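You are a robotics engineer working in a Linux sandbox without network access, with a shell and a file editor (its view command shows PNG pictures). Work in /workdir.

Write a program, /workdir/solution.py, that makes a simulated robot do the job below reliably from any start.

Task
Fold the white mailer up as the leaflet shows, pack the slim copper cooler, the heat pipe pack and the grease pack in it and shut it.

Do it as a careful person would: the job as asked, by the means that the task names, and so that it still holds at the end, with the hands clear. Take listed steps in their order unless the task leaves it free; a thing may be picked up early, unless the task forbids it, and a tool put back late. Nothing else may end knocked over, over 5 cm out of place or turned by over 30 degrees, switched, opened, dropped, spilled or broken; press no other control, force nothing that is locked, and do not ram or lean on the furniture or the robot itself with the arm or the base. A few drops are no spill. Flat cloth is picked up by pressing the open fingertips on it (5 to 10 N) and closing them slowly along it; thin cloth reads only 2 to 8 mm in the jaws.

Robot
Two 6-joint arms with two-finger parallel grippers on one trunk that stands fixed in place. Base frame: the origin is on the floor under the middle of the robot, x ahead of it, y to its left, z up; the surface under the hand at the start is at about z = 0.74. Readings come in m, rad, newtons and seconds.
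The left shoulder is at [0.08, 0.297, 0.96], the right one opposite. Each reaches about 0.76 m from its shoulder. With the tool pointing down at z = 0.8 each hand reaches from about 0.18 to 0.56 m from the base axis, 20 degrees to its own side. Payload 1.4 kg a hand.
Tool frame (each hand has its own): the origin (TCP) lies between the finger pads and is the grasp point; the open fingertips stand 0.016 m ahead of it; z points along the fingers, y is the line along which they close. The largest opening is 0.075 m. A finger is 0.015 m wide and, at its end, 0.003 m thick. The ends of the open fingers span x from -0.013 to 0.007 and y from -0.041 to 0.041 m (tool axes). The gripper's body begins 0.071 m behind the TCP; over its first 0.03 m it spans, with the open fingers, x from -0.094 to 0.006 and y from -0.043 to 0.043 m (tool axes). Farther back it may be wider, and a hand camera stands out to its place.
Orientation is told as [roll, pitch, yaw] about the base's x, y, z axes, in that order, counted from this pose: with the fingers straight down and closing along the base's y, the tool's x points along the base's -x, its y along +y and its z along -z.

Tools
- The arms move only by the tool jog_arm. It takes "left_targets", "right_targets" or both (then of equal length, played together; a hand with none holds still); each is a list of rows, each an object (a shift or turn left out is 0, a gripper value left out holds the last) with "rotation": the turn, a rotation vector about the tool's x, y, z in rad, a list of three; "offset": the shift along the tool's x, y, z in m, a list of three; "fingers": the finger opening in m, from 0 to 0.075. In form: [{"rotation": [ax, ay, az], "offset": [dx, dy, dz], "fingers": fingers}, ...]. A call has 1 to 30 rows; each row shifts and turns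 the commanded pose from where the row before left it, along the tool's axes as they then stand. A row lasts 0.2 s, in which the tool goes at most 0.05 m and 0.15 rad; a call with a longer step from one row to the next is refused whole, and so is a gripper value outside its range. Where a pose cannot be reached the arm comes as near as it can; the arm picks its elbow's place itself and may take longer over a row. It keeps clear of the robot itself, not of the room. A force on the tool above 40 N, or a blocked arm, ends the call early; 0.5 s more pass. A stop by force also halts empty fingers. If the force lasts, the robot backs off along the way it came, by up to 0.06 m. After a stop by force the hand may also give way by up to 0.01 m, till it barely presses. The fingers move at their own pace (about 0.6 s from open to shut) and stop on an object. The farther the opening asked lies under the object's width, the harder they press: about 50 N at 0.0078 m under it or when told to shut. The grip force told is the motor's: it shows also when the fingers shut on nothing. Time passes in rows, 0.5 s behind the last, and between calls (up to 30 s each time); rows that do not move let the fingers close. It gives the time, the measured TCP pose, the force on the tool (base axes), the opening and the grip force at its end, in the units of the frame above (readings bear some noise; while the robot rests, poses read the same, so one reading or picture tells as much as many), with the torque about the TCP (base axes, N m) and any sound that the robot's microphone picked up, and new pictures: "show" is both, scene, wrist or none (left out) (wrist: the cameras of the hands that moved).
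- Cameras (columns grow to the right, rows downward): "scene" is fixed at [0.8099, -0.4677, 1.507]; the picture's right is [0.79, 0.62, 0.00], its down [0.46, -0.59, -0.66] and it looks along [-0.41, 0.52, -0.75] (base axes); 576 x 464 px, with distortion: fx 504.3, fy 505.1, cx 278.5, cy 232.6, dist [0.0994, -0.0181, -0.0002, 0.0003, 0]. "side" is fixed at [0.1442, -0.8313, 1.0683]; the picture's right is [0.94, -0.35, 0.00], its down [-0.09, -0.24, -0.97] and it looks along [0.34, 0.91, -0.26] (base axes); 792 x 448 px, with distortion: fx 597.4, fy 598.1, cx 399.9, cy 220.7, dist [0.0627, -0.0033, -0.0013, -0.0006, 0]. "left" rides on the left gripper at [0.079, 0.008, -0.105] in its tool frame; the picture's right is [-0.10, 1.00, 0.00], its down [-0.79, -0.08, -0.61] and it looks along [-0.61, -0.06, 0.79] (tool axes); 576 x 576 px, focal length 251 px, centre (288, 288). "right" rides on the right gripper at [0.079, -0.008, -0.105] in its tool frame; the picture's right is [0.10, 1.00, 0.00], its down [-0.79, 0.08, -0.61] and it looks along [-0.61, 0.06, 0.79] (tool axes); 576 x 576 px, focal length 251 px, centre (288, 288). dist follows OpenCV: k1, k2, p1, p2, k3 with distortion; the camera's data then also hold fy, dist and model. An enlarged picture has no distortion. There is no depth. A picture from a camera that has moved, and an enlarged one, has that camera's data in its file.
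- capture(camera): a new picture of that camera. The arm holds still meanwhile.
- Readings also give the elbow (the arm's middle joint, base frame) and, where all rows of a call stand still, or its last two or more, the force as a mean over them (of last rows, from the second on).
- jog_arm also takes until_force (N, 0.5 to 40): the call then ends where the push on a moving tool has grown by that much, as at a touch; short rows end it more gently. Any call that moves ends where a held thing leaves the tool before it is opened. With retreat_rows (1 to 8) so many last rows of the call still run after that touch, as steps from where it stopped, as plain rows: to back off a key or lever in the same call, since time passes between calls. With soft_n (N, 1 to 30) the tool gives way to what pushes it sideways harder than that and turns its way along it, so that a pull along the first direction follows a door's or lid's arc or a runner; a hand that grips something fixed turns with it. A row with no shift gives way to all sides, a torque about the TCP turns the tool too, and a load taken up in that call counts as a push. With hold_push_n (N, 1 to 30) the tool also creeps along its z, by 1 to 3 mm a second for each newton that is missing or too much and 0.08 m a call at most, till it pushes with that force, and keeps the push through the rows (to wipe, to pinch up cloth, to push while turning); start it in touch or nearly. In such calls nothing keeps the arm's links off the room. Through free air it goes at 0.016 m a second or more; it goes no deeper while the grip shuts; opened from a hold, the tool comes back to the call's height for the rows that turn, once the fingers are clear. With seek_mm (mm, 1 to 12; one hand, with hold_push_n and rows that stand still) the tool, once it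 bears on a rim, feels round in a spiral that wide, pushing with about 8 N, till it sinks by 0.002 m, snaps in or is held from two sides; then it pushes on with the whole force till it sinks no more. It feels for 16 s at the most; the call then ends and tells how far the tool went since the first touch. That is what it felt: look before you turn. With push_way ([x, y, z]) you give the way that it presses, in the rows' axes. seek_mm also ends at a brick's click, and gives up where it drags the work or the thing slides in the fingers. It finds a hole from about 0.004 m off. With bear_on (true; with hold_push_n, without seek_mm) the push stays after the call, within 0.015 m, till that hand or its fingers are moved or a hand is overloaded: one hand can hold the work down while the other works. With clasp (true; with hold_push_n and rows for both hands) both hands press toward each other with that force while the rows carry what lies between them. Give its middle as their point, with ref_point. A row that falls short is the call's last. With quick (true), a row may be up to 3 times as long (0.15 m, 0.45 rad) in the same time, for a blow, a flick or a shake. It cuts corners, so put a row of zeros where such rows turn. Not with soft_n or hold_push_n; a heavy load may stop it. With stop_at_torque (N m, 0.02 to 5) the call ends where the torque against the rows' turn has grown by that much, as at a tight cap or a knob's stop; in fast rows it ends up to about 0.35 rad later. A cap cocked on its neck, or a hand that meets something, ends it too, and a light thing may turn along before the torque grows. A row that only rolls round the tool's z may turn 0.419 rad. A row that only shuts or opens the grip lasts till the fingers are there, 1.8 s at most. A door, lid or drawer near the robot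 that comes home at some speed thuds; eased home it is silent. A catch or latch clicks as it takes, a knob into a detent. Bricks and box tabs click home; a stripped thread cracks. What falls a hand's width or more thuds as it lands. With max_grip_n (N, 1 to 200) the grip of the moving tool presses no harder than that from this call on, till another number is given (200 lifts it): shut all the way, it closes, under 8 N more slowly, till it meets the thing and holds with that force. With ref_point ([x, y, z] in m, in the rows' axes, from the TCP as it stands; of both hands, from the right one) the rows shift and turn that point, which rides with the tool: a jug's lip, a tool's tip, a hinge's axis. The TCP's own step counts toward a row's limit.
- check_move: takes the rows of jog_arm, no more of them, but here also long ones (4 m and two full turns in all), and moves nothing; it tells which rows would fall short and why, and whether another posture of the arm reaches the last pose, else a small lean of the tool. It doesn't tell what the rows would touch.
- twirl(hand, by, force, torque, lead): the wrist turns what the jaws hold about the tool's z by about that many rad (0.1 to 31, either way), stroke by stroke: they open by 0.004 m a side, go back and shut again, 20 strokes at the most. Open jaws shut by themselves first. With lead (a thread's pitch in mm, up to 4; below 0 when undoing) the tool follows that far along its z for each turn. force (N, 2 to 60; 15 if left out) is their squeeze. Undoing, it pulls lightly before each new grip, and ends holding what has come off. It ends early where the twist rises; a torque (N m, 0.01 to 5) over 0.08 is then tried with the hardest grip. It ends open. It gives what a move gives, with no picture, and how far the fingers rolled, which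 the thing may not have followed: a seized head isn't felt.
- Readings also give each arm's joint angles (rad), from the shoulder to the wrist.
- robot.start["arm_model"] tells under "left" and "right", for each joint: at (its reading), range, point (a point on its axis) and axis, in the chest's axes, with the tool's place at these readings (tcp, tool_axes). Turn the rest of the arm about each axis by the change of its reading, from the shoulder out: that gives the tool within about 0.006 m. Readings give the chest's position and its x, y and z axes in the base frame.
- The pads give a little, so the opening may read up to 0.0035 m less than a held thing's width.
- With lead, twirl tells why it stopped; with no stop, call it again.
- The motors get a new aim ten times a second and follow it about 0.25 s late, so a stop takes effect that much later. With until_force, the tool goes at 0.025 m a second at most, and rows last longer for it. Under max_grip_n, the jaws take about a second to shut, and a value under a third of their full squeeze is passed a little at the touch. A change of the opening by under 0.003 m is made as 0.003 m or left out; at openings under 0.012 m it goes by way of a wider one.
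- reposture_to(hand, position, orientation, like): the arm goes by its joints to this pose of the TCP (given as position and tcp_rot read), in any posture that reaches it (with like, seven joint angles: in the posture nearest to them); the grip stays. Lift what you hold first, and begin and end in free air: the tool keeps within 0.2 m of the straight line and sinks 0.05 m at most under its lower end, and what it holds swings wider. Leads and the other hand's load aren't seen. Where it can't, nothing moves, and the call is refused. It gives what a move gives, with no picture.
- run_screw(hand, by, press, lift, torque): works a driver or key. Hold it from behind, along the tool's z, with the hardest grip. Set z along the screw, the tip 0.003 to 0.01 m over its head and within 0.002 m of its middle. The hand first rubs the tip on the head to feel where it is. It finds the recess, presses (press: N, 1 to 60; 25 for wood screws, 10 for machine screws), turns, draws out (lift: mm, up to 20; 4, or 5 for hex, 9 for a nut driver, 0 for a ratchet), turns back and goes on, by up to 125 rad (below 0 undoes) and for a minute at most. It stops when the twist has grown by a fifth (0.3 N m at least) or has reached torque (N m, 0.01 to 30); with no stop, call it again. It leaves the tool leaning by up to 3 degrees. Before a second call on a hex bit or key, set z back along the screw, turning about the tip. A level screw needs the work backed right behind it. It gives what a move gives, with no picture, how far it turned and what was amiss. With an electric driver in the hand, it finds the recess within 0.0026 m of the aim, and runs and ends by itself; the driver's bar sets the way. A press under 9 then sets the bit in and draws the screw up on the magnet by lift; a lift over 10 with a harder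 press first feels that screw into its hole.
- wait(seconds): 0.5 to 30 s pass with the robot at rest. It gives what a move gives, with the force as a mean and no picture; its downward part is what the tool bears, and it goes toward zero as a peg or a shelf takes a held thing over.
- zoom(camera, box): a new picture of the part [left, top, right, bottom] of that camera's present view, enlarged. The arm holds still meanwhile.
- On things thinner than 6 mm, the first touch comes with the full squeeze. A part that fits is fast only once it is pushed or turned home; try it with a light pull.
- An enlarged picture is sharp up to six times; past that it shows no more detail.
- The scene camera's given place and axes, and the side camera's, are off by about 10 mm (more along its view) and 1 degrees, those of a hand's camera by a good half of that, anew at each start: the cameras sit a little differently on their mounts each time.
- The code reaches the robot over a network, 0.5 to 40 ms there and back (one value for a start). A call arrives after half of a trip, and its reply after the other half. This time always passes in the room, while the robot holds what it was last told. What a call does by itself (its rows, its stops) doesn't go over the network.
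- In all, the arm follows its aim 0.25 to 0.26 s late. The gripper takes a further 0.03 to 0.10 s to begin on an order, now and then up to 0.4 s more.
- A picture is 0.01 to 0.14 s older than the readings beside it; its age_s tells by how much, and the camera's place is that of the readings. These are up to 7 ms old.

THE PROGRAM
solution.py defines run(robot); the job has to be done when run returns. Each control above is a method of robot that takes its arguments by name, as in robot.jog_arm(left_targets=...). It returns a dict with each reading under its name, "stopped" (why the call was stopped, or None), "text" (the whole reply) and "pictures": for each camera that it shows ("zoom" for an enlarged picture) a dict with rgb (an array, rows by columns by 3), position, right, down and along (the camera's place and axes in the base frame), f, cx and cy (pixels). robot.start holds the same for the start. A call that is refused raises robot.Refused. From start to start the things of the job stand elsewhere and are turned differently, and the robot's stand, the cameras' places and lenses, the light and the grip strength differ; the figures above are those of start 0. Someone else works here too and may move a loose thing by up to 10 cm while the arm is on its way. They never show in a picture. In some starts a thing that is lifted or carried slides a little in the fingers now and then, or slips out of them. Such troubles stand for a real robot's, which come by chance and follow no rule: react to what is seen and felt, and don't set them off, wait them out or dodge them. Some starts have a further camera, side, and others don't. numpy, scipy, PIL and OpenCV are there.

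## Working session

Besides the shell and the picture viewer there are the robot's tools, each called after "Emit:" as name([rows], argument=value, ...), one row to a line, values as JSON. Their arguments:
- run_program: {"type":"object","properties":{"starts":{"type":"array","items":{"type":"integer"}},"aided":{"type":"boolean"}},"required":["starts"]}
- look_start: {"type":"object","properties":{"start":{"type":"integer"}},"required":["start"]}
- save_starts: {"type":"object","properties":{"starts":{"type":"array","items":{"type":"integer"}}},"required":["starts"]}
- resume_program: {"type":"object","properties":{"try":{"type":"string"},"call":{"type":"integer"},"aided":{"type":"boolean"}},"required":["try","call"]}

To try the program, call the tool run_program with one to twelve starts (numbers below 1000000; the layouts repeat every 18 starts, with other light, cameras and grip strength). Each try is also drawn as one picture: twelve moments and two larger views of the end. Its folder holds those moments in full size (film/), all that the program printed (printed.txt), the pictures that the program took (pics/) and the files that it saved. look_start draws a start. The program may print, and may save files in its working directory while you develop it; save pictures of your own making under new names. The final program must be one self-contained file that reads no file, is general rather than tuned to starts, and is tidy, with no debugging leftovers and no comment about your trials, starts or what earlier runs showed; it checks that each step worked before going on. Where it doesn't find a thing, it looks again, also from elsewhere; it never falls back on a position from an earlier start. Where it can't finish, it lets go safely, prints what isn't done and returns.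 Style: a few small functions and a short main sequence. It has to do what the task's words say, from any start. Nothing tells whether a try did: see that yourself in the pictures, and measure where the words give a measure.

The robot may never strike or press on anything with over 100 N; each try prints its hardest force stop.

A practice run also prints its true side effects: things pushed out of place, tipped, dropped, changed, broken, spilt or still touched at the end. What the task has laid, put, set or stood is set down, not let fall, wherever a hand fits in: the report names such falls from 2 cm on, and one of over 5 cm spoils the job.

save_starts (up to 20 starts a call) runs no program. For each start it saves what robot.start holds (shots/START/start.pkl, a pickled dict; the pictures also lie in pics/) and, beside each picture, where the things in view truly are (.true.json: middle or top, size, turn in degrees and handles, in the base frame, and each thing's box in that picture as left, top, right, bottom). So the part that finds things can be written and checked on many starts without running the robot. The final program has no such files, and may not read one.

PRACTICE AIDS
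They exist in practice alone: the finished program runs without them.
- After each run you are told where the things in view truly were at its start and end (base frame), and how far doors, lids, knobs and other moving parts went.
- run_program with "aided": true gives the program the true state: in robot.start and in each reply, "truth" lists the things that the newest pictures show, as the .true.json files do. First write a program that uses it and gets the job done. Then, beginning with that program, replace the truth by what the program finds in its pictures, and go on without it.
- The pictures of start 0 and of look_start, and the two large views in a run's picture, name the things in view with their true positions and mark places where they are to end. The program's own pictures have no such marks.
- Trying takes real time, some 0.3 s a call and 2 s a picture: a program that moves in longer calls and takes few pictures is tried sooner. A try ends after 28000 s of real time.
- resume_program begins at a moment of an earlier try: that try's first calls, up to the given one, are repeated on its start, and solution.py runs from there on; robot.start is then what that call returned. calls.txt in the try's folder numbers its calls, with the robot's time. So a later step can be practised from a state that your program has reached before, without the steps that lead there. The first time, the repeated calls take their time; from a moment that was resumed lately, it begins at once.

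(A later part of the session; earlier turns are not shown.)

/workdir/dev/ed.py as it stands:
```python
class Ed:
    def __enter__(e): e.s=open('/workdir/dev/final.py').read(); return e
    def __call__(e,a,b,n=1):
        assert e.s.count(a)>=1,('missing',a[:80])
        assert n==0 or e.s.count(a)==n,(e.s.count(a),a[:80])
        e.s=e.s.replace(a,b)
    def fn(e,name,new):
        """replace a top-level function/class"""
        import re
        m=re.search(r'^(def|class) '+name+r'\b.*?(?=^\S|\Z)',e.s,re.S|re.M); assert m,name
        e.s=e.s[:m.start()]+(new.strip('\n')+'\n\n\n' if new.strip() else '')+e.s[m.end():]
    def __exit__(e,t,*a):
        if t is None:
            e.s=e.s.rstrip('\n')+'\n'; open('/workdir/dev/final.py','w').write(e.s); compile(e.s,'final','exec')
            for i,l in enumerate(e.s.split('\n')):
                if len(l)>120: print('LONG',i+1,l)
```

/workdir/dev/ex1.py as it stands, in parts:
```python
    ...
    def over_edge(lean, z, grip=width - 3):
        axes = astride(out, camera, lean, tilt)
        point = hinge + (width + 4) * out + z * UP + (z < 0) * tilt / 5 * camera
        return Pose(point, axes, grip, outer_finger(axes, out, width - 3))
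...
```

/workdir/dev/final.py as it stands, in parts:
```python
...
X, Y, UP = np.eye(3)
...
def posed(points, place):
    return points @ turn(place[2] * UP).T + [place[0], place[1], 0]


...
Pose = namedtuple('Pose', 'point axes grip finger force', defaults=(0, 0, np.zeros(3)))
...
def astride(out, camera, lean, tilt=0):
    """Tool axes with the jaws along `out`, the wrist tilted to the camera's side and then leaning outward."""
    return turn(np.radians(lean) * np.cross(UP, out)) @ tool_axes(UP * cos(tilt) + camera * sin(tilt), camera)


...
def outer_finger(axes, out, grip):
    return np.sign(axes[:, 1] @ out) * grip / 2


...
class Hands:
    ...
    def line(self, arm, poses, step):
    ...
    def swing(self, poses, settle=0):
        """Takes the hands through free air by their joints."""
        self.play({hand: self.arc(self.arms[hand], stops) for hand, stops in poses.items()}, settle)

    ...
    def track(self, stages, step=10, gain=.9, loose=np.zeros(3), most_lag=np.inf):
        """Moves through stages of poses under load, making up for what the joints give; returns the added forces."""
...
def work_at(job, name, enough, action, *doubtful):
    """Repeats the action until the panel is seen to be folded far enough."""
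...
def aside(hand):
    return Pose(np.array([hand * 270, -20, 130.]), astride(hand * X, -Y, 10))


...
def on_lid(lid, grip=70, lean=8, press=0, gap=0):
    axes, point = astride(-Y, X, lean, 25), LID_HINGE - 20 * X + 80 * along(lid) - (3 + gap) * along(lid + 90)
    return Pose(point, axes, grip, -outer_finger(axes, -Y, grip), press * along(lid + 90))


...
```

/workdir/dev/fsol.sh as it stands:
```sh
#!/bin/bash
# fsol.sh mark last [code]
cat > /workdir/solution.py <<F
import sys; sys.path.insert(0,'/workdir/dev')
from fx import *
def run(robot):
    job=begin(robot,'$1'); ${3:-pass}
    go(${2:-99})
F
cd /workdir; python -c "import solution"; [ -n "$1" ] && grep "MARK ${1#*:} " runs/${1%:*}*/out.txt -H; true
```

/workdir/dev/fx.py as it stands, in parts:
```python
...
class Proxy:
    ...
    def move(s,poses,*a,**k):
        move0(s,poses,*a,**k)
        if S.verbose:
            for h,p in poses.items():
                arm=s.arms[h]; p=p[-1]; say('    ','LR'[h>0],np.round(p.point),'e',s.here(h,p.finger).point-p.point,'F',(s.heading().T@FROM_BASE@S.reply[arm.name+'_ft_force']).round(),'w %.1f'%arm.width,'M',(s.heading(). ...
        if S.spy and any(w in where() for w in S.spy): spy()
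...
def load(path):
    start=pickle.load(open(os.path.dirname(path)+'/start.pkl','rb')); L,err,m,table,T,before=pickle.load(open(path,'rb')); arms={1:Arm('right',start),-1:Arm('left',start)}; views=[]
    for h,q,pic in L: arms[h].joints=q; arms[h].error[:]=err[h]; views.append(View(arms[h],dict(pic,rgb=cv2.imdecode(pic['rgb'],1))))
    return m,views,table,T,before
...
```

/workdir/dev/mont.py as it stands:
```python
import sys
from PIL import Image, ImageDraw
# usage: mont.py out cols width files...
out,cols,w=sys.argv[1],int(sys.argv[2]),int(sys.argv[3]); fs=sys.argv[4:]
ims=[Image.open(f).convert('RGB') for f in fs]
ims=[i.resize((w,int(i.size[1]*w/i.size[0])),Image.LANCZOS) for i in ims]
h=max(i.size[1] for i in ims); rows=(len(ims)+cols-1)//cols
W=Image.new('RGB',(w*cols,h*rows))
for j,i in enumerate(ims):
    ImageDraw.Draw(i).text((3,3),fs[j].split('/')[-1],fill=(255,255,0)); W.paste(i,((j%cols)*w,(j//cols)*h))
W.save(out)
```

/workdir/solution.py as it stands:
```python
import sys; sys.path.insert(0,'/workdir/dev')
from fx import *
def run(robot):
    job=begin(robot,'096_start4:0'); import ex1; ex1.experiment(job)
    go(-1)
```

Emit:
resume_program(try="096_start4", call=186)

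```text
start 4: the program ran to its end; ended at 279 s after 258 calls; force stops 0; side effects: none; picture: runs/100_start4/film.png
truly, at the start (base frame, m): white mailer middle [0.359, 0.013, 0.741], turned -90.0 degrees; slim copper cooler middle [0.464, 0.322, 0.748], turned 128.0 degrees; white mailer inside top [0.363, 0.013, 0.743], turned -90.0 degrees; heat pipe pack middle [0.448, -0.297, 0.748], turned -32.0 degrees; grease pack middle [0.633, 0.233, 0.748], turned -173.0 degrees; white mailer right outer wall middle [0.358, -0.115, 0.741], turned to -0.0 degrees (shut 90.0, open 0.0); white mailer right front ear middle [0.269, -0.101, 0.741], turned to -0.0 degrees (shut 90.0, open 0.0); white mailer right wall top middle [0.358, -0.152, 0.741], turned to 0.0 degrees (shut 90.0, open 0.0); white mailer right inner wall middle [0.358, -0.189, 0.741], turned to 0.0 degrees (shut 90.0, open 0.0); white mailer right back ear middle [0.448, -0.103, 0.741], turned to 0.0 degrees (shut 90.0, open 0.0); white mailer front wall middle [0.269, 0.014, 0.741], turned to 0.0 degrees (shut 90.0, open 0.0); white mailer back wall middle [0.45, 0.012, 0.741], turned to -0.0 degrees (shut 90.0, open 0.0); white mailer right lid wing middle [0.538, -0.096, 0.741], turned to 0.0 degrees (shut 90.0, open 0.0); white mailer left front ear middle [0.271, 0.129, 0.741], turned to -0.0 degrees (shut 90.0, open 0.0); white mailer lid middle [0.539, 0.011, 0.741], turned to -0.0 degrees (shut 90.0, open 0.0); white mailer left outer wall middle [0.361, 0.14, 0.741], turned to -0.0 degrees (shut 90.0, open 0.0)
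truly, at the end (base frame, m): white mailer middle [0.38, 0.0, 0.742], turned -90.0 degrees; slim copper cooler middle [0.464, 0.322, 0.748], turned 128.0 degrees; white mailer inside top [0.384, 0.0, 0.743], turned -90.0 degrees; heat pipe pack middle [0.441, -0.399, 0.748], turned 0.0 degrees; grease pack middle [0.633, 0.233, 0.748], turned -173.0 degrees; white mailer right front ear middle [0.291, -0.115, 0.742], turned to 0.0 degrees (shut 90.0, open 0.0); white mailer front wall middle [0.29, 0.0, 0.742], turned to -0.0 degrees (shut 90.0, open 0.0); white mailer right outer wall middle [0.381, -0.128, 0.742], turned to 0.0 degrees (shut 90.0, open 0.0); white mailer right wall top middle [0.381, -0.165, 0.742], turned to -0.1 degrees (shut 90.0, open 0.0); white mailer left inner wall middle [0.38, 0.201, 0.742], turned to 0.1 degrees (shut 90.0, open 0.0); white mailer right inner wall middle [0.381, -0.202, 0.742], turned to 0.1 degrees (shut 90.0, open 0.0); white mailer left wall top middle [0.38, 0.165, 0.742], turned to -0.1 degrees (shut 90.0, open 0.0); white mailer left front ear middle [0.291, 0.115, 0.742], turned to 0.0 degrees (shut 90.0, open 0.0); white mailer right back ear middle [0.47, -0.115, 0.742], turned to 0.0 degrees (shut 90.0, open 0.0); white mailer left outer wall middle [0.38, 0.127, 0.742], turned to 0.0 degrees (shut 90.0, open 0.0); white mailer back wall middle [0.471, 0.0, 0.742], turned to 0.0 degrees (shut 90.0, open 0.0)
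truly, parts that move: white mailer right outer wall turns from 90 (shut) to 0 (open) degrees: -0 at the start, -0 to -0 on the way, 0 at the end; white mailer right front ear turns from 90 (shut) to 0 (open) degrees: -0 at the start, -0 to -0 on the way, 0 at the end; white mailer right wall top turns from 90 (shut) to 0 (open) degrees: 0 at the start, -0.1 to 0 on the way, -0.1 at the end; white mailer right inner wall turns from 90 (shut) to 0 (open) degrees: 0 at the start, 0 to 0.2 on the way, 0.1 at the end; white mailer right back ear turns from 90 (shut) to 0 (open) degrees: 0 at the start, 0 to 0 on the way, 0 at the end; white mailer front wall turns from 90 (shut) to 0 (open) degrees: 0 at the start, 0 to 0 on the way, -0 at the end; white mailer back wall turns from 90 (shut) to 0 (open) degrees: -0 at the start, -0 to -0 on the way, 0 at the end; white mailer right lid wing turns from 90 (shut) to 0 (open) degrees: 0 at the start, 0 to 0 on the way, 0 at the end
```

```bash
cd /workdir/dev; cat > pl1.py <<'E'
import pickle,sys,glob,numpy as np,cv2
rows=[]
for p in sys.argv[1:]:
    D=pickle.load(open(glob.glob(f'../runs/{p}*/sw.pkl')[0],'rb')); T=[]
    for R in D:
        im=np.full((300,300,3),255,'u1'); x=lambda l:(150-(l-2)*20)
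        for l in range(-4,10,2): cv2.line(im,(int(x(l)),0),(int(x(l)),300),(225,225,225)); cv2.putText(im,str(l),(int(x(l))-5,295),0,.4,(0,0,0))
        def pl(v,c): cv2.polylines(im,[np.c_[x(R[:,0]),v].astype(np.int32)],False,c,2)
        pl(200-R[:,2]*15,(255,0,0)); pl(200-R[:,3]*15,(0,160,0)); pl(150-R[:,4]/8,(0,0,255)); pl(60-(R[:,1]-R[:,0])*20,(0,0,0)); pl(280-R[:,5]*3,(200,0,200)); cv2.line(im,(0,200),(300,200),(128,128,128)); cv2.line(im,(0,150),(300,150),(128,128,255));cv2.line(im,(299,0),(299,300),0)
        T.append(im)
    rows.append(np.hstack(T))
cv2.imwrite('../pics/m.png',np.vstack(rows))
E
python pl1.py 099 100
```

```text
(no output)
```

View /workdir/pics/m.png

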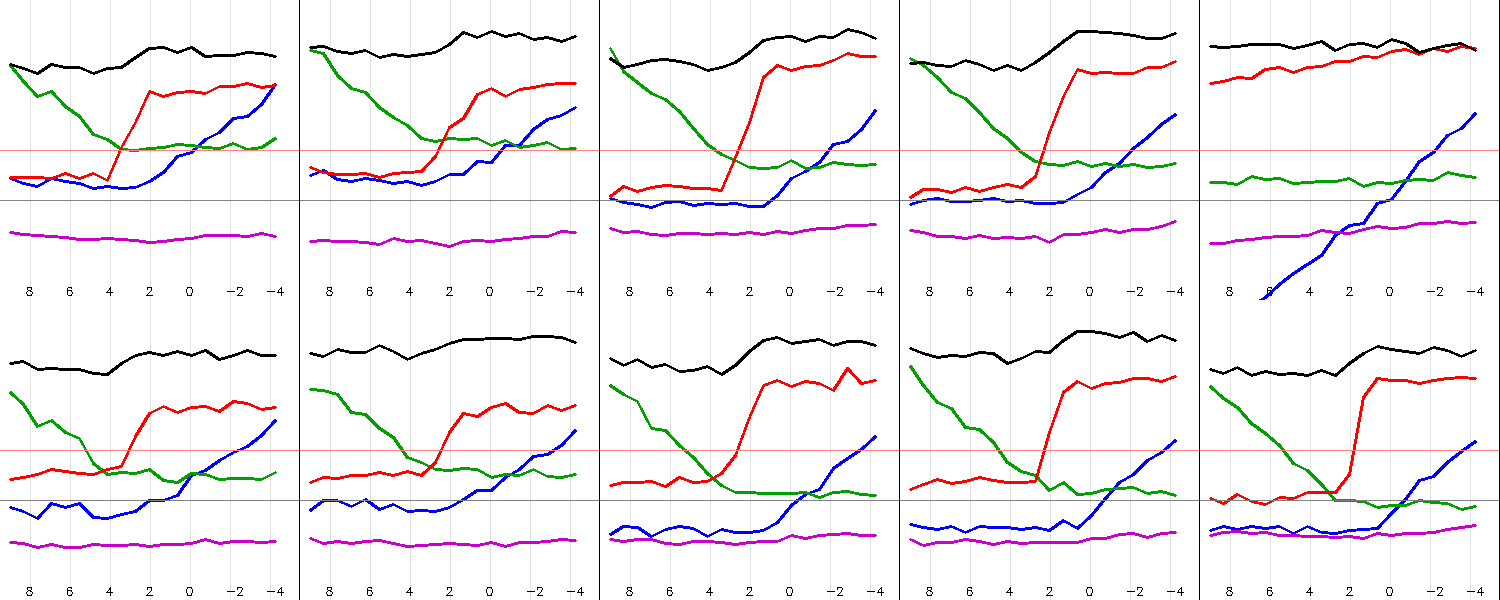

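```bash
cd /workdir/dev; python - <<'E'
from ed import Ed
with Ed() as e:
    e("""    job.swing({hand: [over_edge(lean, 60)], -hand: [aside(-hand)]})
    job.move({hand: [over_edge(lean, 8)]}, settle=2)
    job.move({hand: [over_edge(lean, -depth)]}, 5)
    moment = arm.moment
    if posed(hinge + (width + 2) * out, job.mailer.place)[1] > job.table.edge:
        for lean in np.arange(2.8, -3, -.6):
            job.move({hand: [over_edge(lean, -depth)]}, 6)
            if (arm.moment - moment) @ crease > 7 * (width - 3):
                break
    pinch = over_edge(lean, -depth, width - 28)
""","""    job.swing({hand: [over_edge(8, 60)], -hand: [aside(-hand)]})
    job.move({hand: [over_edge(8, 8)]}, settle=2)
    job.move({hand: [over_edge(8, -depth), over_edge(6.5, -depth), over_edge(lean, -depth)]}, 5)
    moment = arm.moment
    if posed(hinge + (width + 2) * out, job.mailer.place)[1] > job.table.edge:
        for lean in np.arange(3.2, -1, -.6):
            job.move({hand: [over_edge(lean, -depth)]}, 6)
            if (arm.moment - moment) @ crease > 7 * (width - 3):
                break
    pinch = over_edge(lean - .5, -depth, width - 28)
""")
E
./fsol.sh "096_start3:4" 5 "S.verbose=True; S.spy=['prise']; import fx; fx.spy.__defaults__=(np.array([70,-95,10]),70,None)"
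```

```text
runs/096_start3/out.txt:--- MARK 4 call 407 t 380 F 15 cpu 40 (loosen the left side)
```

Emit:
resume_program(try="096_start3", call=407, aided=true)

```text
start 3: the program ran to its end; ended at 455 s after 82 calls; force stops 0; side effects: none; picture: runs/101_start3/film.png
truly, at the start (base frame, m): white mailer middle [0.456, -0.01, 0.741], turned -116.0 degrees; slim copper cooler middle [0.63, 0.434, 0.748], turned 148.0 degrees; white mailer inside top [0.46, -0.012, 0.743], turned -116.0 degrees; heat pipe pack middle [0.641, -0.262, 0.748], turned -97.0 degrees; grease pack middle [0.441, 0.235, 0.748], turned -49.0 degrees; white mailer right front ear middle [0.326, -0.075, 0.741], turned to -0.0 degrees (shut 90.0, open 0.0); white mailer right outer wall middle [0.401, -0.125, 0.741], turned to -0.0 degrees (shut 90.0, open 0.0); white mailer right wall top middle [0.384, -0.158, 0.741], turned to 0.0 degrees (shut 90.0, open 0.0); white mailer right inner wall middle [0.368, -0.191, 0.741], turned to 0.0 degrees (shut 90.0, open 0.0); white mailer front wall middle [0.375, 0.029, 0.741], turned to 0.0 degrees (shut 90.0, open 0.0); white mailer right back ear middle [0.486, -0.153, 0.741], turned to 0.0 degrees (shut 90.0, open 0.0); white mailer left front ear middle [0.427, 0.132, 0.741], turned to -0.0 degrees (shut 90.0, open 0.0); white mailer back wall middle [0.538, -0.05, 0.741], turned to -0.0 degrees (shut 90.0, open 0.0); white mailer right lid wing middle [0.571, -0.185, 0.741], turned to 0.0 degrees (shut 90.0, open 0.0); white mailer left outer wall middle [0.512, 0.105, 0.741], turned to -0.0 degrees (shut 90.0, open 0.0); white mailer left wall top middle [0.528, 0.138, 0.741], turned to 0.0 degrees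 (shut 90.0, open 0.0)
truly, at the end (base frame, m): white mailer middle [0.409, -0.002, 0.742], turned -91.0 degrees; slim copper cooler middle [0.63, 0.434, 0.748], turned 148.0 degrees; white mailer inside top [0.413, -0.002, 0.743], turned -91.0 degrees; heat pipe pack middle [0.641, -0.262, 0.748], turned -97.0 degrees; grease pack middle [0.428, 0.398, 0.748], turned 1.0 degrees; white mailer left front ear middle [0.34, 0.109, 0.775], turned to -36.7 degrees (shut 90.0, open 0.0); white mailer right front ear middle [0.338, -0.111, 0.775], turned to -36.7 degrees (shut 90.0, open 0.0); white mailer left inner wall middle [0.411, 0.199, 0.747], turned to 9.7 degrees (shut 90.0, open 0.0); white mailer right inner wall middle [0.407, -0.203, 0.747], turned to 10.1 degrees (shut 90.0, open 0.0); white mailer left wall top middle [0.411, 0.163, 0.742], turned to -0.0 degrees (shut 90.0, open 0.0); white mailer right wall top middle [0.407, -0.167, 0.742], turned to -0.1 degrees (shut 90.0, open 0.0); white mailer left outer wall middle [0.411, 0.126, 0.742], turned to 0.0 degrees (shut 90.0, open 0.0); white mailer right outer wall middle [0.408, -0.129, 0.742], turned to 0.0 degrees (shut 90.0, open 0.0); white mailer right back ear middle [0.497, -0.092, 0.767], turned to 92.1 degrees (shut 90.0, open 0.0); white mailer left back ear middle [0.499, 0.086, 0.767], turned to 92.6 degrees (shut 90.0, open 0.0); white mailer front wall middle [0.354, -0.001, 0.775], turned to 91.9 degrees (shut 90.0, open 0.0)
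truly, parts that move: white mailer right front ear turns from 90 (shut) to 0 (open) degrees: -0 at the start, -69.8 to -0 on the way, -36.7 at the end; white mailer right outer wall turns from 90 (shut) to 0 (open) degrees: -0 at the start, -0 to 0.1 on the way, 0 at the end; white mailer right wall top turns from 90 (shut) to 0 (open) degrees: 0 at the start, -0.1 to 3.4 on the way, -0.1 at the end; white mailer right inner wall turns from 90 (shut) to 0 (open) degrees: 0 at the start, 0 to 29.1 on the way, 10.1 at the end; white mailer front wall turns from 90 (shut) to 0 (open) degrees: 0 at the start, 0 to 158.6 on the way, 91.9 at the end; white mailer right back ear turns from 90 (shut) to 0 (open) degrees: 0 at the start, 0 to 157.7 on the way, 92.1 at the end; white mailer left front ear turns from 90 (shut) to 0 (open) degrees: -0 at the start, -69.8 to -0 on the way, -36.7 at the end; white mailer back wall turns from 90 (shut) to 0 (open) degrees: -0 at the start, -0.5 to -0 on the way, -0 at the end
```

```bash
cd /workdir/dev; cut -c1-200 ../runs/101_start3/out.txt | grep -v overfold | sed 's/  */ /g' | head -50
```

```text
 R [ 70. -128. 8.] e [ 4.1 -3. -2.3] F [ 6. -4. 0.] w 64.8 M [200. 80. 50.] rot [-0.2 -0.5 0.3] prise:1188>
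 >> e01 | [ -1. 404. -2.] prise:1188>
 R [ 70. -128. -15.] e [3.2 0.6 9.7] F [ 5. -8. 10.] w 64.6 M [480. 130. -80.] rot [ 1. -1.1 0.1] prise:1189>
 >> e02 | [ -1. 405. -2.] prise:1189>
 R [ 70. -128. -15.] e [ 3. 2.4 10.6] F [ 4. -7. 10.] w 57.4 M [ 570. 80. -130.] rot [ 1.3 -1.2 0.2] prise:1197>
 >> e03 | [ -1. 404. -2.] prise:1197>
 R [ 73. -65. -14.] e [-0.6 5. 23. ] F [ 4. -8. 12.] w 55.6 M [720. 70. 40.] rot [ 1.5 -0.2 0.1] prise:1200>
 >> e04 F=34 | [ -1. 408. -2.] prise:1200>
 R [ 73. -65. 13.] e [ 5.3 -5.8 -0.8] F [-7. 9. -2.] w 67.8 M [ 80. -60. 70.] rot [-0.7 -1. -0.6] prise:1204>
 >> e05 F=10 | [ -0. 408. -2.] prise:1204>
 R [ 73. -65. 105.] e [ 1.3 0.7 -1.6] F [-6. 7. 1.] w 67.9 M [-150. -20. 80.] rot [-0.1 -0.2 -0.1] prise:1205>
 >> e06 F=12 | [ 1. 408. -2.] prise:1205>
 n07 t=412 inspect at [ 0.4 408.9 -1.4] err [-0.6 0.9 0.6] c=151
 L [-21. 424. 105.] e [-1. 0.2 -4. ] F [-2. -1. -3.] w 0.0 M [200. 70. -50.] rot [-0.3 -0. 0.4] rise:814>
 n08 t=455 inspect at [ 1.6 410.7 -0.5] err [-0.4 1.7 0.5] F=92/92 fe+=-37/-36 fe-=-37/-36 c=156
--- MARK 5 call 489 t 455 F 24 cpu 8 (fold the front wall)
DONE
```

```bash
cd /workdir/dev; python - <<'E'
from ed import Ed
with Ed() as e:
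    e("""    def over_edge(lean, z, grip=width - 3):
        axes = astride(out, camera, lean, tilt)
        point = hinge + (width + 4) * out + z * UP + (z < 0) * tilt / 5 * camera
        return Pose(point, axes, grip, outer_finger(axes, out, width - 3))
""","""    def over_edge(lean, z, grip=width):
        axes = astride(out, camera, lean, tilt)
        point = hinge + (width + 5.5) * out + z * UP + (z < 0) * tilt / 5 * camera
        return Pose(point, axes, grip, outer_finger(axes, out, width))
""")
    e("> 7 * (width - 3):","> 7 * width:")
    e("posed(hinge + (width + 2) * out, job.mailer.place)","posed(hinge + (width + 4) * out, job.mailer.place)")
E
./fsol.sh "096_start11:15" 16 "S.verbose=True; S.spy=['tuck_in']; import fx; fx.spy.__defaults__=(np.array([0,0,80]),130,None)"
```

```text
runs/096_start11/out.txt:--- MARK 15 call 1104 t 1145 F 9 cpu 93 (pack the grease pack)
```

Emit:
resume_program(try="096_start11", call=1104, aided=true)

```text
start 11: the program ran to its end; ended at 1217 s after 107 calls; force stops 0; side effects: none; picture: runs/102_start11/film.png
truly, at the start (base frame, m): white mailer middle [0.394, 0.074, 0.741], turned 95.0 degrees; slim copper cooler middle [0.273, 0.38, 0.748], turned -28.0 degrees; white mailer inside top [0.39, 0.074, 0.743], turned 95.0 degrees; heat pipe pack middle [0.391, -0.262, 0.748], turned 59.0 degrees; grease pack middle [0.455, 0.414, 0.748], turned 38.0 degrees; white mailer right wall top middle [0.38, 0.238, 0.741], turned to 0.0 degrees (shut 90.0, open 0.0); white mailer right back ear middle [0.295, 0.181, 0.741], turned to 0.0 degrees (shut 90.0, open 0.0); white mailer left back ear middle [0.315, -0.048, 0.741], turned to 0.0 degrees (shut 90.0, open 0.0); white mailer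 left lid wing middle [0.224, -0.048, 0.741], turned to 0.0 degrees (shut 90.0, open 0.0); white mailer right outer wall middle [0.383, 0.201, 0.741], turned to -0.0 degrees (shut 90.0, open 0.0); white mailer right inner wall middle [0.377, 0.275, 0.741], turned to 0.0 degrees (shut 90.0, open 0.0); white mailer back wall middle [0.303, 0.066, 0.741], turned to -0.0 degrees (shut 90.0, open 0.0); white mailer lid middle [0.215, 0.059, 0.741], turned to -0.0 degrees (shut 90.0, open 0.0); white mailer right lid wing middle [0.206, 0.166, 0.741], turned to 0.0 degrees (shut 90.0, open 0.0); white mailer left outer wall middle [0.405, -0.053, 0.741], turned to -0.0 degrees (shut 90.0, open 0.0); white mailer right front ear middle [0.473, 0.196, 0.741], turned to -0.0 degrees (shut 90.0, open 0.0)
truly, at the end (base frame, m): white mailer middle [0.361, -0.008, 0.741], turned -92.0 degrees; slim copper cooler middle [0.356, -0.008, 0.751], turned -92.0 degrees; white mailer inside top [0.365, -0.008, 0.743], turned -92.0 degrees; heat pipe pack middle [0.349, -0.007, 0.767], turned 89.0 degrees; grease pack middle [0.349, -0.01, 0.783], turned -92.0 degrees; white mailer right wall top middle [0.358, -0.098, 0.809], turned to 93.3 degrees (shut 90.0, open 0.0); white mailer left wall top middle [0.364, 0.083, 0.809], turned to 93.0 degrees (shut 90.0, open 0.0); white mailer right lid wing middle [0.36, -0.089, 0.782], turned to 90.4 degrees (shut 90.0, open 0.0); white mailer right front ear middle [0.327, -0.097, 0.774], turned to 89.5 degrees (shut 90.0, open 0.0); white mailer left front ear middle [0.333, 0.084, 0.774], turned to 89.5 degrees (shut 90.0, open 0.0); white mailer left lid wing middle [0.366, 0.074, 0.782], turned to 90.9 degrees (shut 90.0, open 0.0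); white mailer right outer wall middle [0.358, -0.101, 0.776], turned to 89.6 degrees (shut 90.0, open 0.0); white mailer right inner wall middle [0.359, -0.094, 0.776], turned to 86.1 degrees (shut 90.0, open 0.0); white mailer left outer wall middle [0.364, 0.086, 0.776], turned to 89.6 degrees (shut 90.0, open 0.0); white mailer left inner wall middle [0.364, 0.079, 0.776], turned to 86.4 degrees (shut 90.0, open 0.0); white mailer lid middle [0.362, -0.008, 0.807], turned to 91.5 degrees (shut 90.0, open 0.0)
truly, parts that move: white mailer right wall top turns from 90 (shut) to 0 (open) degrees: 0 at the start, -0.1 to 96.3 on the way, 93.3 at the end; white mailer right back ear turns from 90 (shut) to 0 (open) degrees: 0 at the start, 0 to 159 on the way, 89.5 at the end; white mailer left back ear turns from 90 (shut) to 0 (open) degrees: 0 at the start, 0 to 159.6 on the way, 89.5 at the end; white mailer left lid wing turns from 90 (shut) to 0 (open) degrees: 0 at the start, -2.9 to 155.5 on the way, 90.9 at the end; white mailer right outer wall turns from 90 (shut) to 0 (open) degrees: -0 at the start, -0 to 90.4 on the way, 89.6 at the end; white mailer right inner wall turns from 90 (shut) to 0 (open) degrees: 0 at the start, 0 to 110 on the way, 86.1 at the end; white mailer back wall turns from 90 (shut) to 0 (open) degrees: -0 at the start, -0 to 91.1 on the way, 90.9 at the end; white mailer lid turns from 90 (shut) to 0 (open) degrees: -0 at the start, -70.8 to 91.5 on the way, 91.5 at the end
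```

```bash
cd /workdir/dev; cut -c1-200 ../runs/102_start11/out.txt | sed 's/  */ /g; s/ M \[[^]]*\]//' | head -75
```

```text
 L [-88. -12. 72.] e [ 0.1 -4.6 -3.5] F [-3. -0. 20.] w 0.0 rot [-1.1 0.2 0.1] hold_rim:1460>
 >> e01 B=89 F=89 fe-=90 | [ 7. 362. -2.] hold_rim:1460>
 R [-20. 140. 197.] e [-2. 0.4 3.4] F [ 7. -8. -2.] w 8.4 rot [0.4 0.4 0. ] tuck_in:1544>
 >> e02 | [ 7. 362. -2.] tuck_in:1544>
 R [-20. 108. 197.] e [ 4.9 1. -6.1] F [-6. 9. 2.] w 8.4 rot [ 0. -0.6 -0.9] tuck_in:1548>
 >> e03 Fl=64 L=-32 | [ 7. 362. -2.] tuck_in:1548>
 R [-20. 89. 199.] e [ 3.5 0.7 -3.7] F [-6. 9. 3.] w 12.4 rot [-0.2 -0.3 -0.6] tuck_in:1548>
 >> e04 L=-26 | [ 7. 362. -2.] tuck_in:1548>
 R [-20. 72. 197.] e [ 3.7 3.3 -0.9] F [-6. 7. 3.] w 18.4 rot [ 0.5 -0.3 -0.7] tuck_in:1548>
 >> e05 Fl=66 L=-19 | [ 7. 362. -2.] tuck_in:1548>
 R [-20. 51. 194.] e [3.7 2.8 1.6] F [-5. 8. 3.] w 27.3 rot [ 0.9 -0.1 -1. ] tuck_in:1548>
 >> e06 Fl=69 L=-10 | [ 7. 362. -2.] tuck_in:1548>
 R [-20. 31. 188.] e [2.2 0.3 2.4] F [-4. 6. 3.] w 38.1 rot [ 0.5 -0. -0.7] tuck_in:1548>
 >> e07 Fl=76 L=-1 | [ 7. 362. -2.] tuck_in:1548>
 R [-20. 14. 178.] e [ 3.1 -2.9 1.2] F [-5. 6. 4.] w 42.9 rot [-0.2 -0.1 -0.4] tuck_in:1548>
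 >> e08 Fl=86 L=9 | [ 7. 362. -2.] tuck_in:1548>
 R [-20. 3. 170.] e [ 2.7 -3.9 -0.1] F [-5. 5. 4.] w 42.9 rot [-0.6 -0.3 -0.1] tuck_in:1548>
 >> e09 Fl=91 L=16 | [ 7. 362. -2.] tuck_in:1548>
 R [-20. -7. 161.] e [ 3.5 -3.9 -1. ] F [-5. 3. 4.] w 40.0 rot [-0.5 -0.5 -0.4] tuck_in:1548>
 >> e10 Fl=95 L=23 | [ 7. 362. -2.] tuck_in:1548>
 R [-20. -15. 151.] e [ 3. -0.8 2.7] F [-4. 3. 5.] w 37.0 rot [-0.4 -0.1 -0.9] tuck_in:1548>
 >> e11 Fl=99 L=27 | [ 7. 362. -2.] tuck_in:1548>
 R [-20. -20. 145.] e [ 4.2 -4. -2.2] F [-0. -0. 6.] w 37.0 rot [-0.6 -0.4 -0.6] tuck_in:1548>
 >> e12 Fl=104 L=35 | [ 7. 362. -2.] tuck_in:1548>
 R [-20. -24. 138.] e [ 4.5 -5.8 -5. ] F [-0. -2. 8.] w 37.0 rot [-1.2 -0.7 -0.5] tuck_in:1548>
 >> e13 Fl=106 L=41 | [ 7. 362. -2.] tuck_in:1548>
 R [-20. -27. 131.] e [ 4.9 -5.1 -5.1] F [ 1. -2. 7.] w 37.3 rot [-1.4 -0.7 -0.8] tuck_in:1548>
 >> e14 Fl=109 L=45 | [ 7. 362. -2.] tuck_in:1548>
 R [-20. -30. 125.] e [ 4.8 -3.5 -3.7] F [ 1. -2. 8.] w 37.3 rot [-1.5 -0.5 -0.9] tuck_in:1548>
 >> e15 Fl=112 L=48 | [ 7. 362. -2.] tuck_in:1548>
 R [-20. -32. 119.] e [ 5. -4.1 -3.4] F [-0. -2. 8.] w 37.3 rot [-1.5 -0.7 -0.8] tuck_in:1548>
 >> e16 L=51 | [ 7. 362. -2.] tuck_in:1548>
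 R [-20. -34. 114.] e [ 5.4 -3.2 -3.4] F [-1. -3. 8.] w 37.3 rot [-1.2 -0.4 -0.9] tuck_in:1548>
 >> e17 Fl=115 L=54 | [ 7. 362. -2.] tuck_in:1548>
 R [-20. -37. 107.] e [ 5.1 -3.1 -3.9] F [ 0. -3. 7.] w 37.3 rot [-1.4 -0.5 -0.7] tuck_in:1548>
 >> e18 L=58 | [ 7. 362. -2.] tuck_in:1548>
 R [-20. -40. 100.] e [ 5.2 -3.1 -3.4] F [ 1. -2. 7.] w 37.3 rot [-1.3 -0.3 -0.9] tuck_in:1548>
 >> e19 L=62 | [ 7. 362. -2.] tuck_in:1548>
 R [-20. -41. 93.] e [ 4.9 0.1 -1.5] F [-0. -2. 6.] w 41.6 rot [-0.6 -0.4 -1.2] tuck_in:1548>
 >> e20 | [ 7. 362. -2.] tuck_in:1548>
 R [-20. -44. 86.] e [4.9 0.6 0.3] F [-0. -2. 6.] w 41.6 rot [-0.4 -0.1 -1.3] tuck_in:1548>
 >> e21 Fl=117 L=64 | [ 7. 362. -2.] tuck_in:1548>
 R [-20. -45. 79.] e [4.9 2. 1.3] F [-0. -2. 7.] w 45.6 rot [-0.1 -0.6 -1.4] tuck_in:1548>
 >> e22 L=66 | [ 7. 362. -2.] tuck_in:1548>
 R [-20. -47. 72.] e [5.3 2. 1.2] F [ 0. -2. 5.] w 48.9 rot [ 0.1 -0.4 -1.6] tuck_in:1548>
 >> e23 Fl=114 L=68 | [ 7. 362. -2.] tuck_in:1548>
 R [-20. -16. 97.] e [ 4.4 11.2 3.7] F [-3. 5. -3.] w 61.0 rot [ 2.1 0.4 -1.7] tuck_in:1548>
 >> e24 Fl=104 L=64 | [ 7. 362. -2.] tuck_in:1548>
 R [-20. -17. 93.] e [ 2.3 13.5 7.7] F [ 7. -5. 3.] w 70.2 rot [ 3. 0.4 -1.9] tuck_in:1548>
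 >> e25 | [ 7. 362. -2.] tuck_in:1548>
 R [-20. -20. 84.] e [1.9 9. 4.1] F [ 6. -4. 3.] w 70.2 rot [ 2.2 0.4 -1.2] tuck_in:1548>
 >> e26 Fl=101 L=75 | [ 7. 362. -2.] tuck_in:1548>
 L [-133. -22. 143.] e [ 2. -0.1 1.1] F [ 1. 0. -5.] w 0.0 rot [-0. 0.3 -0.1] leave_rim:1464>
 >> e27 B=91 | [ 7. 362. -2.] leave_rim:1464>
 R [-20. -21. 70.] e [ 4.7 3.9 -2.7] F [ 1. -0. 18.] w 69.9 rot [ 0.2 -0.1 -1. ] action:1558>
 R [-20. -21. 222.] e [ 3.9 4.5 -2.6] F [ 0. 1. -4.] w 69.9 rot [ 0.4 -0.7 -0.5] action:1560>
 n28 t=1217 inspect at [ 4.7 365.3 -1.4] err [-3.3 4.3 0.6] L=92/85 c=182
--- MARK 16 call 1211 t 1217 F 21 cpu 13 (shut the lid)
DONE
```

```bash
cd /workdir/dev; R=../runs/102_start11; python mont.py ../pics/m.png 3 500 $R/e19.png $R/e22.png $R/e23.png $R/e24.png $R/e25.png $R/e26.png
```

```text
(no output)
```

View /workdir/pics/m.png

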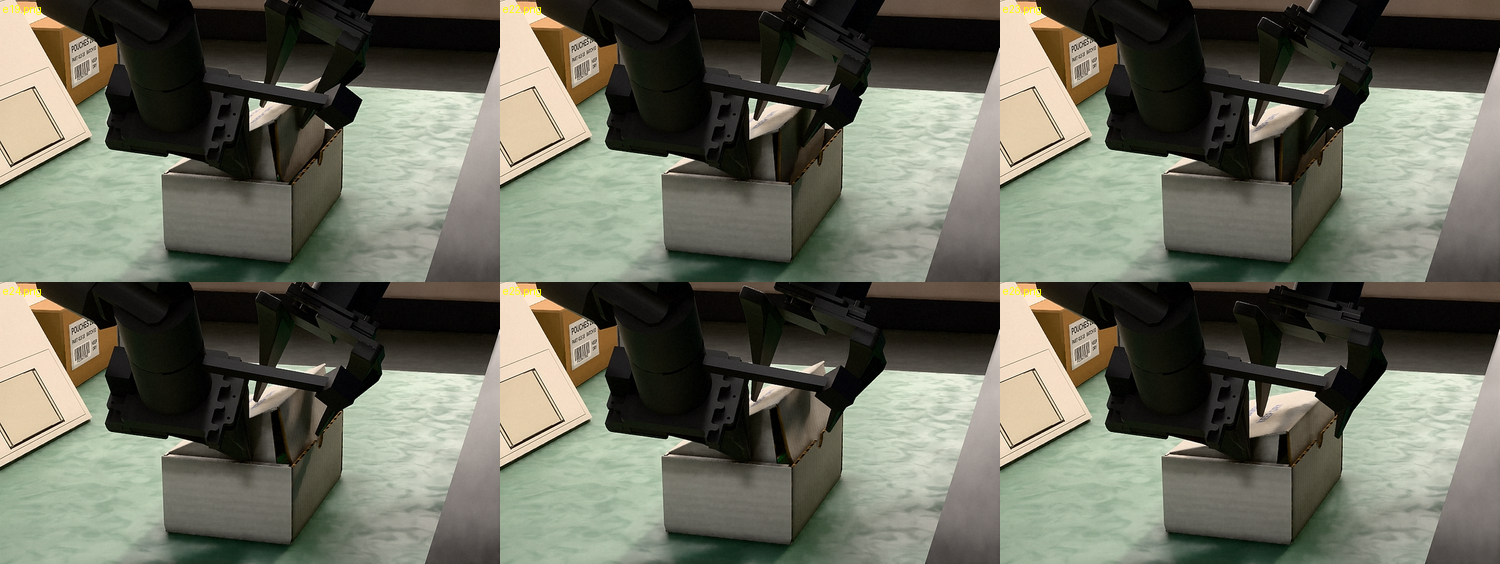

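```bash
cd /workdir/dev; python - <<'E'
from ed import Ed
with Ed() as e:
    e("""    poses += [on_lid(72, poses[-1].grip + 12, 22, 4), on_lid(75, 70, 14, 4), on_lid(82, press=4)]
    job.track([{1: [pose]} for pose in poses], gain=.8, loose=X, most_lag=18)
""","""    job.track([{1: [pose]} for pose in poses], gain=.8, loose=X, most_lag=18)
    poses = on_lid(73, poses[-1].grip + 12, 22, 5), on_lid(76, 70, 14, 5), on_lid(82, press=4)
    job.track([{1: [pose]} for pose in poses], gain=.8, loose=X)
""")
    e("work_at(job, 'lid', 82, action","work_at(job, 'lid', 80, action")
E
./fsol.sh "" 99 "pass"
```

```text
(no output)
```

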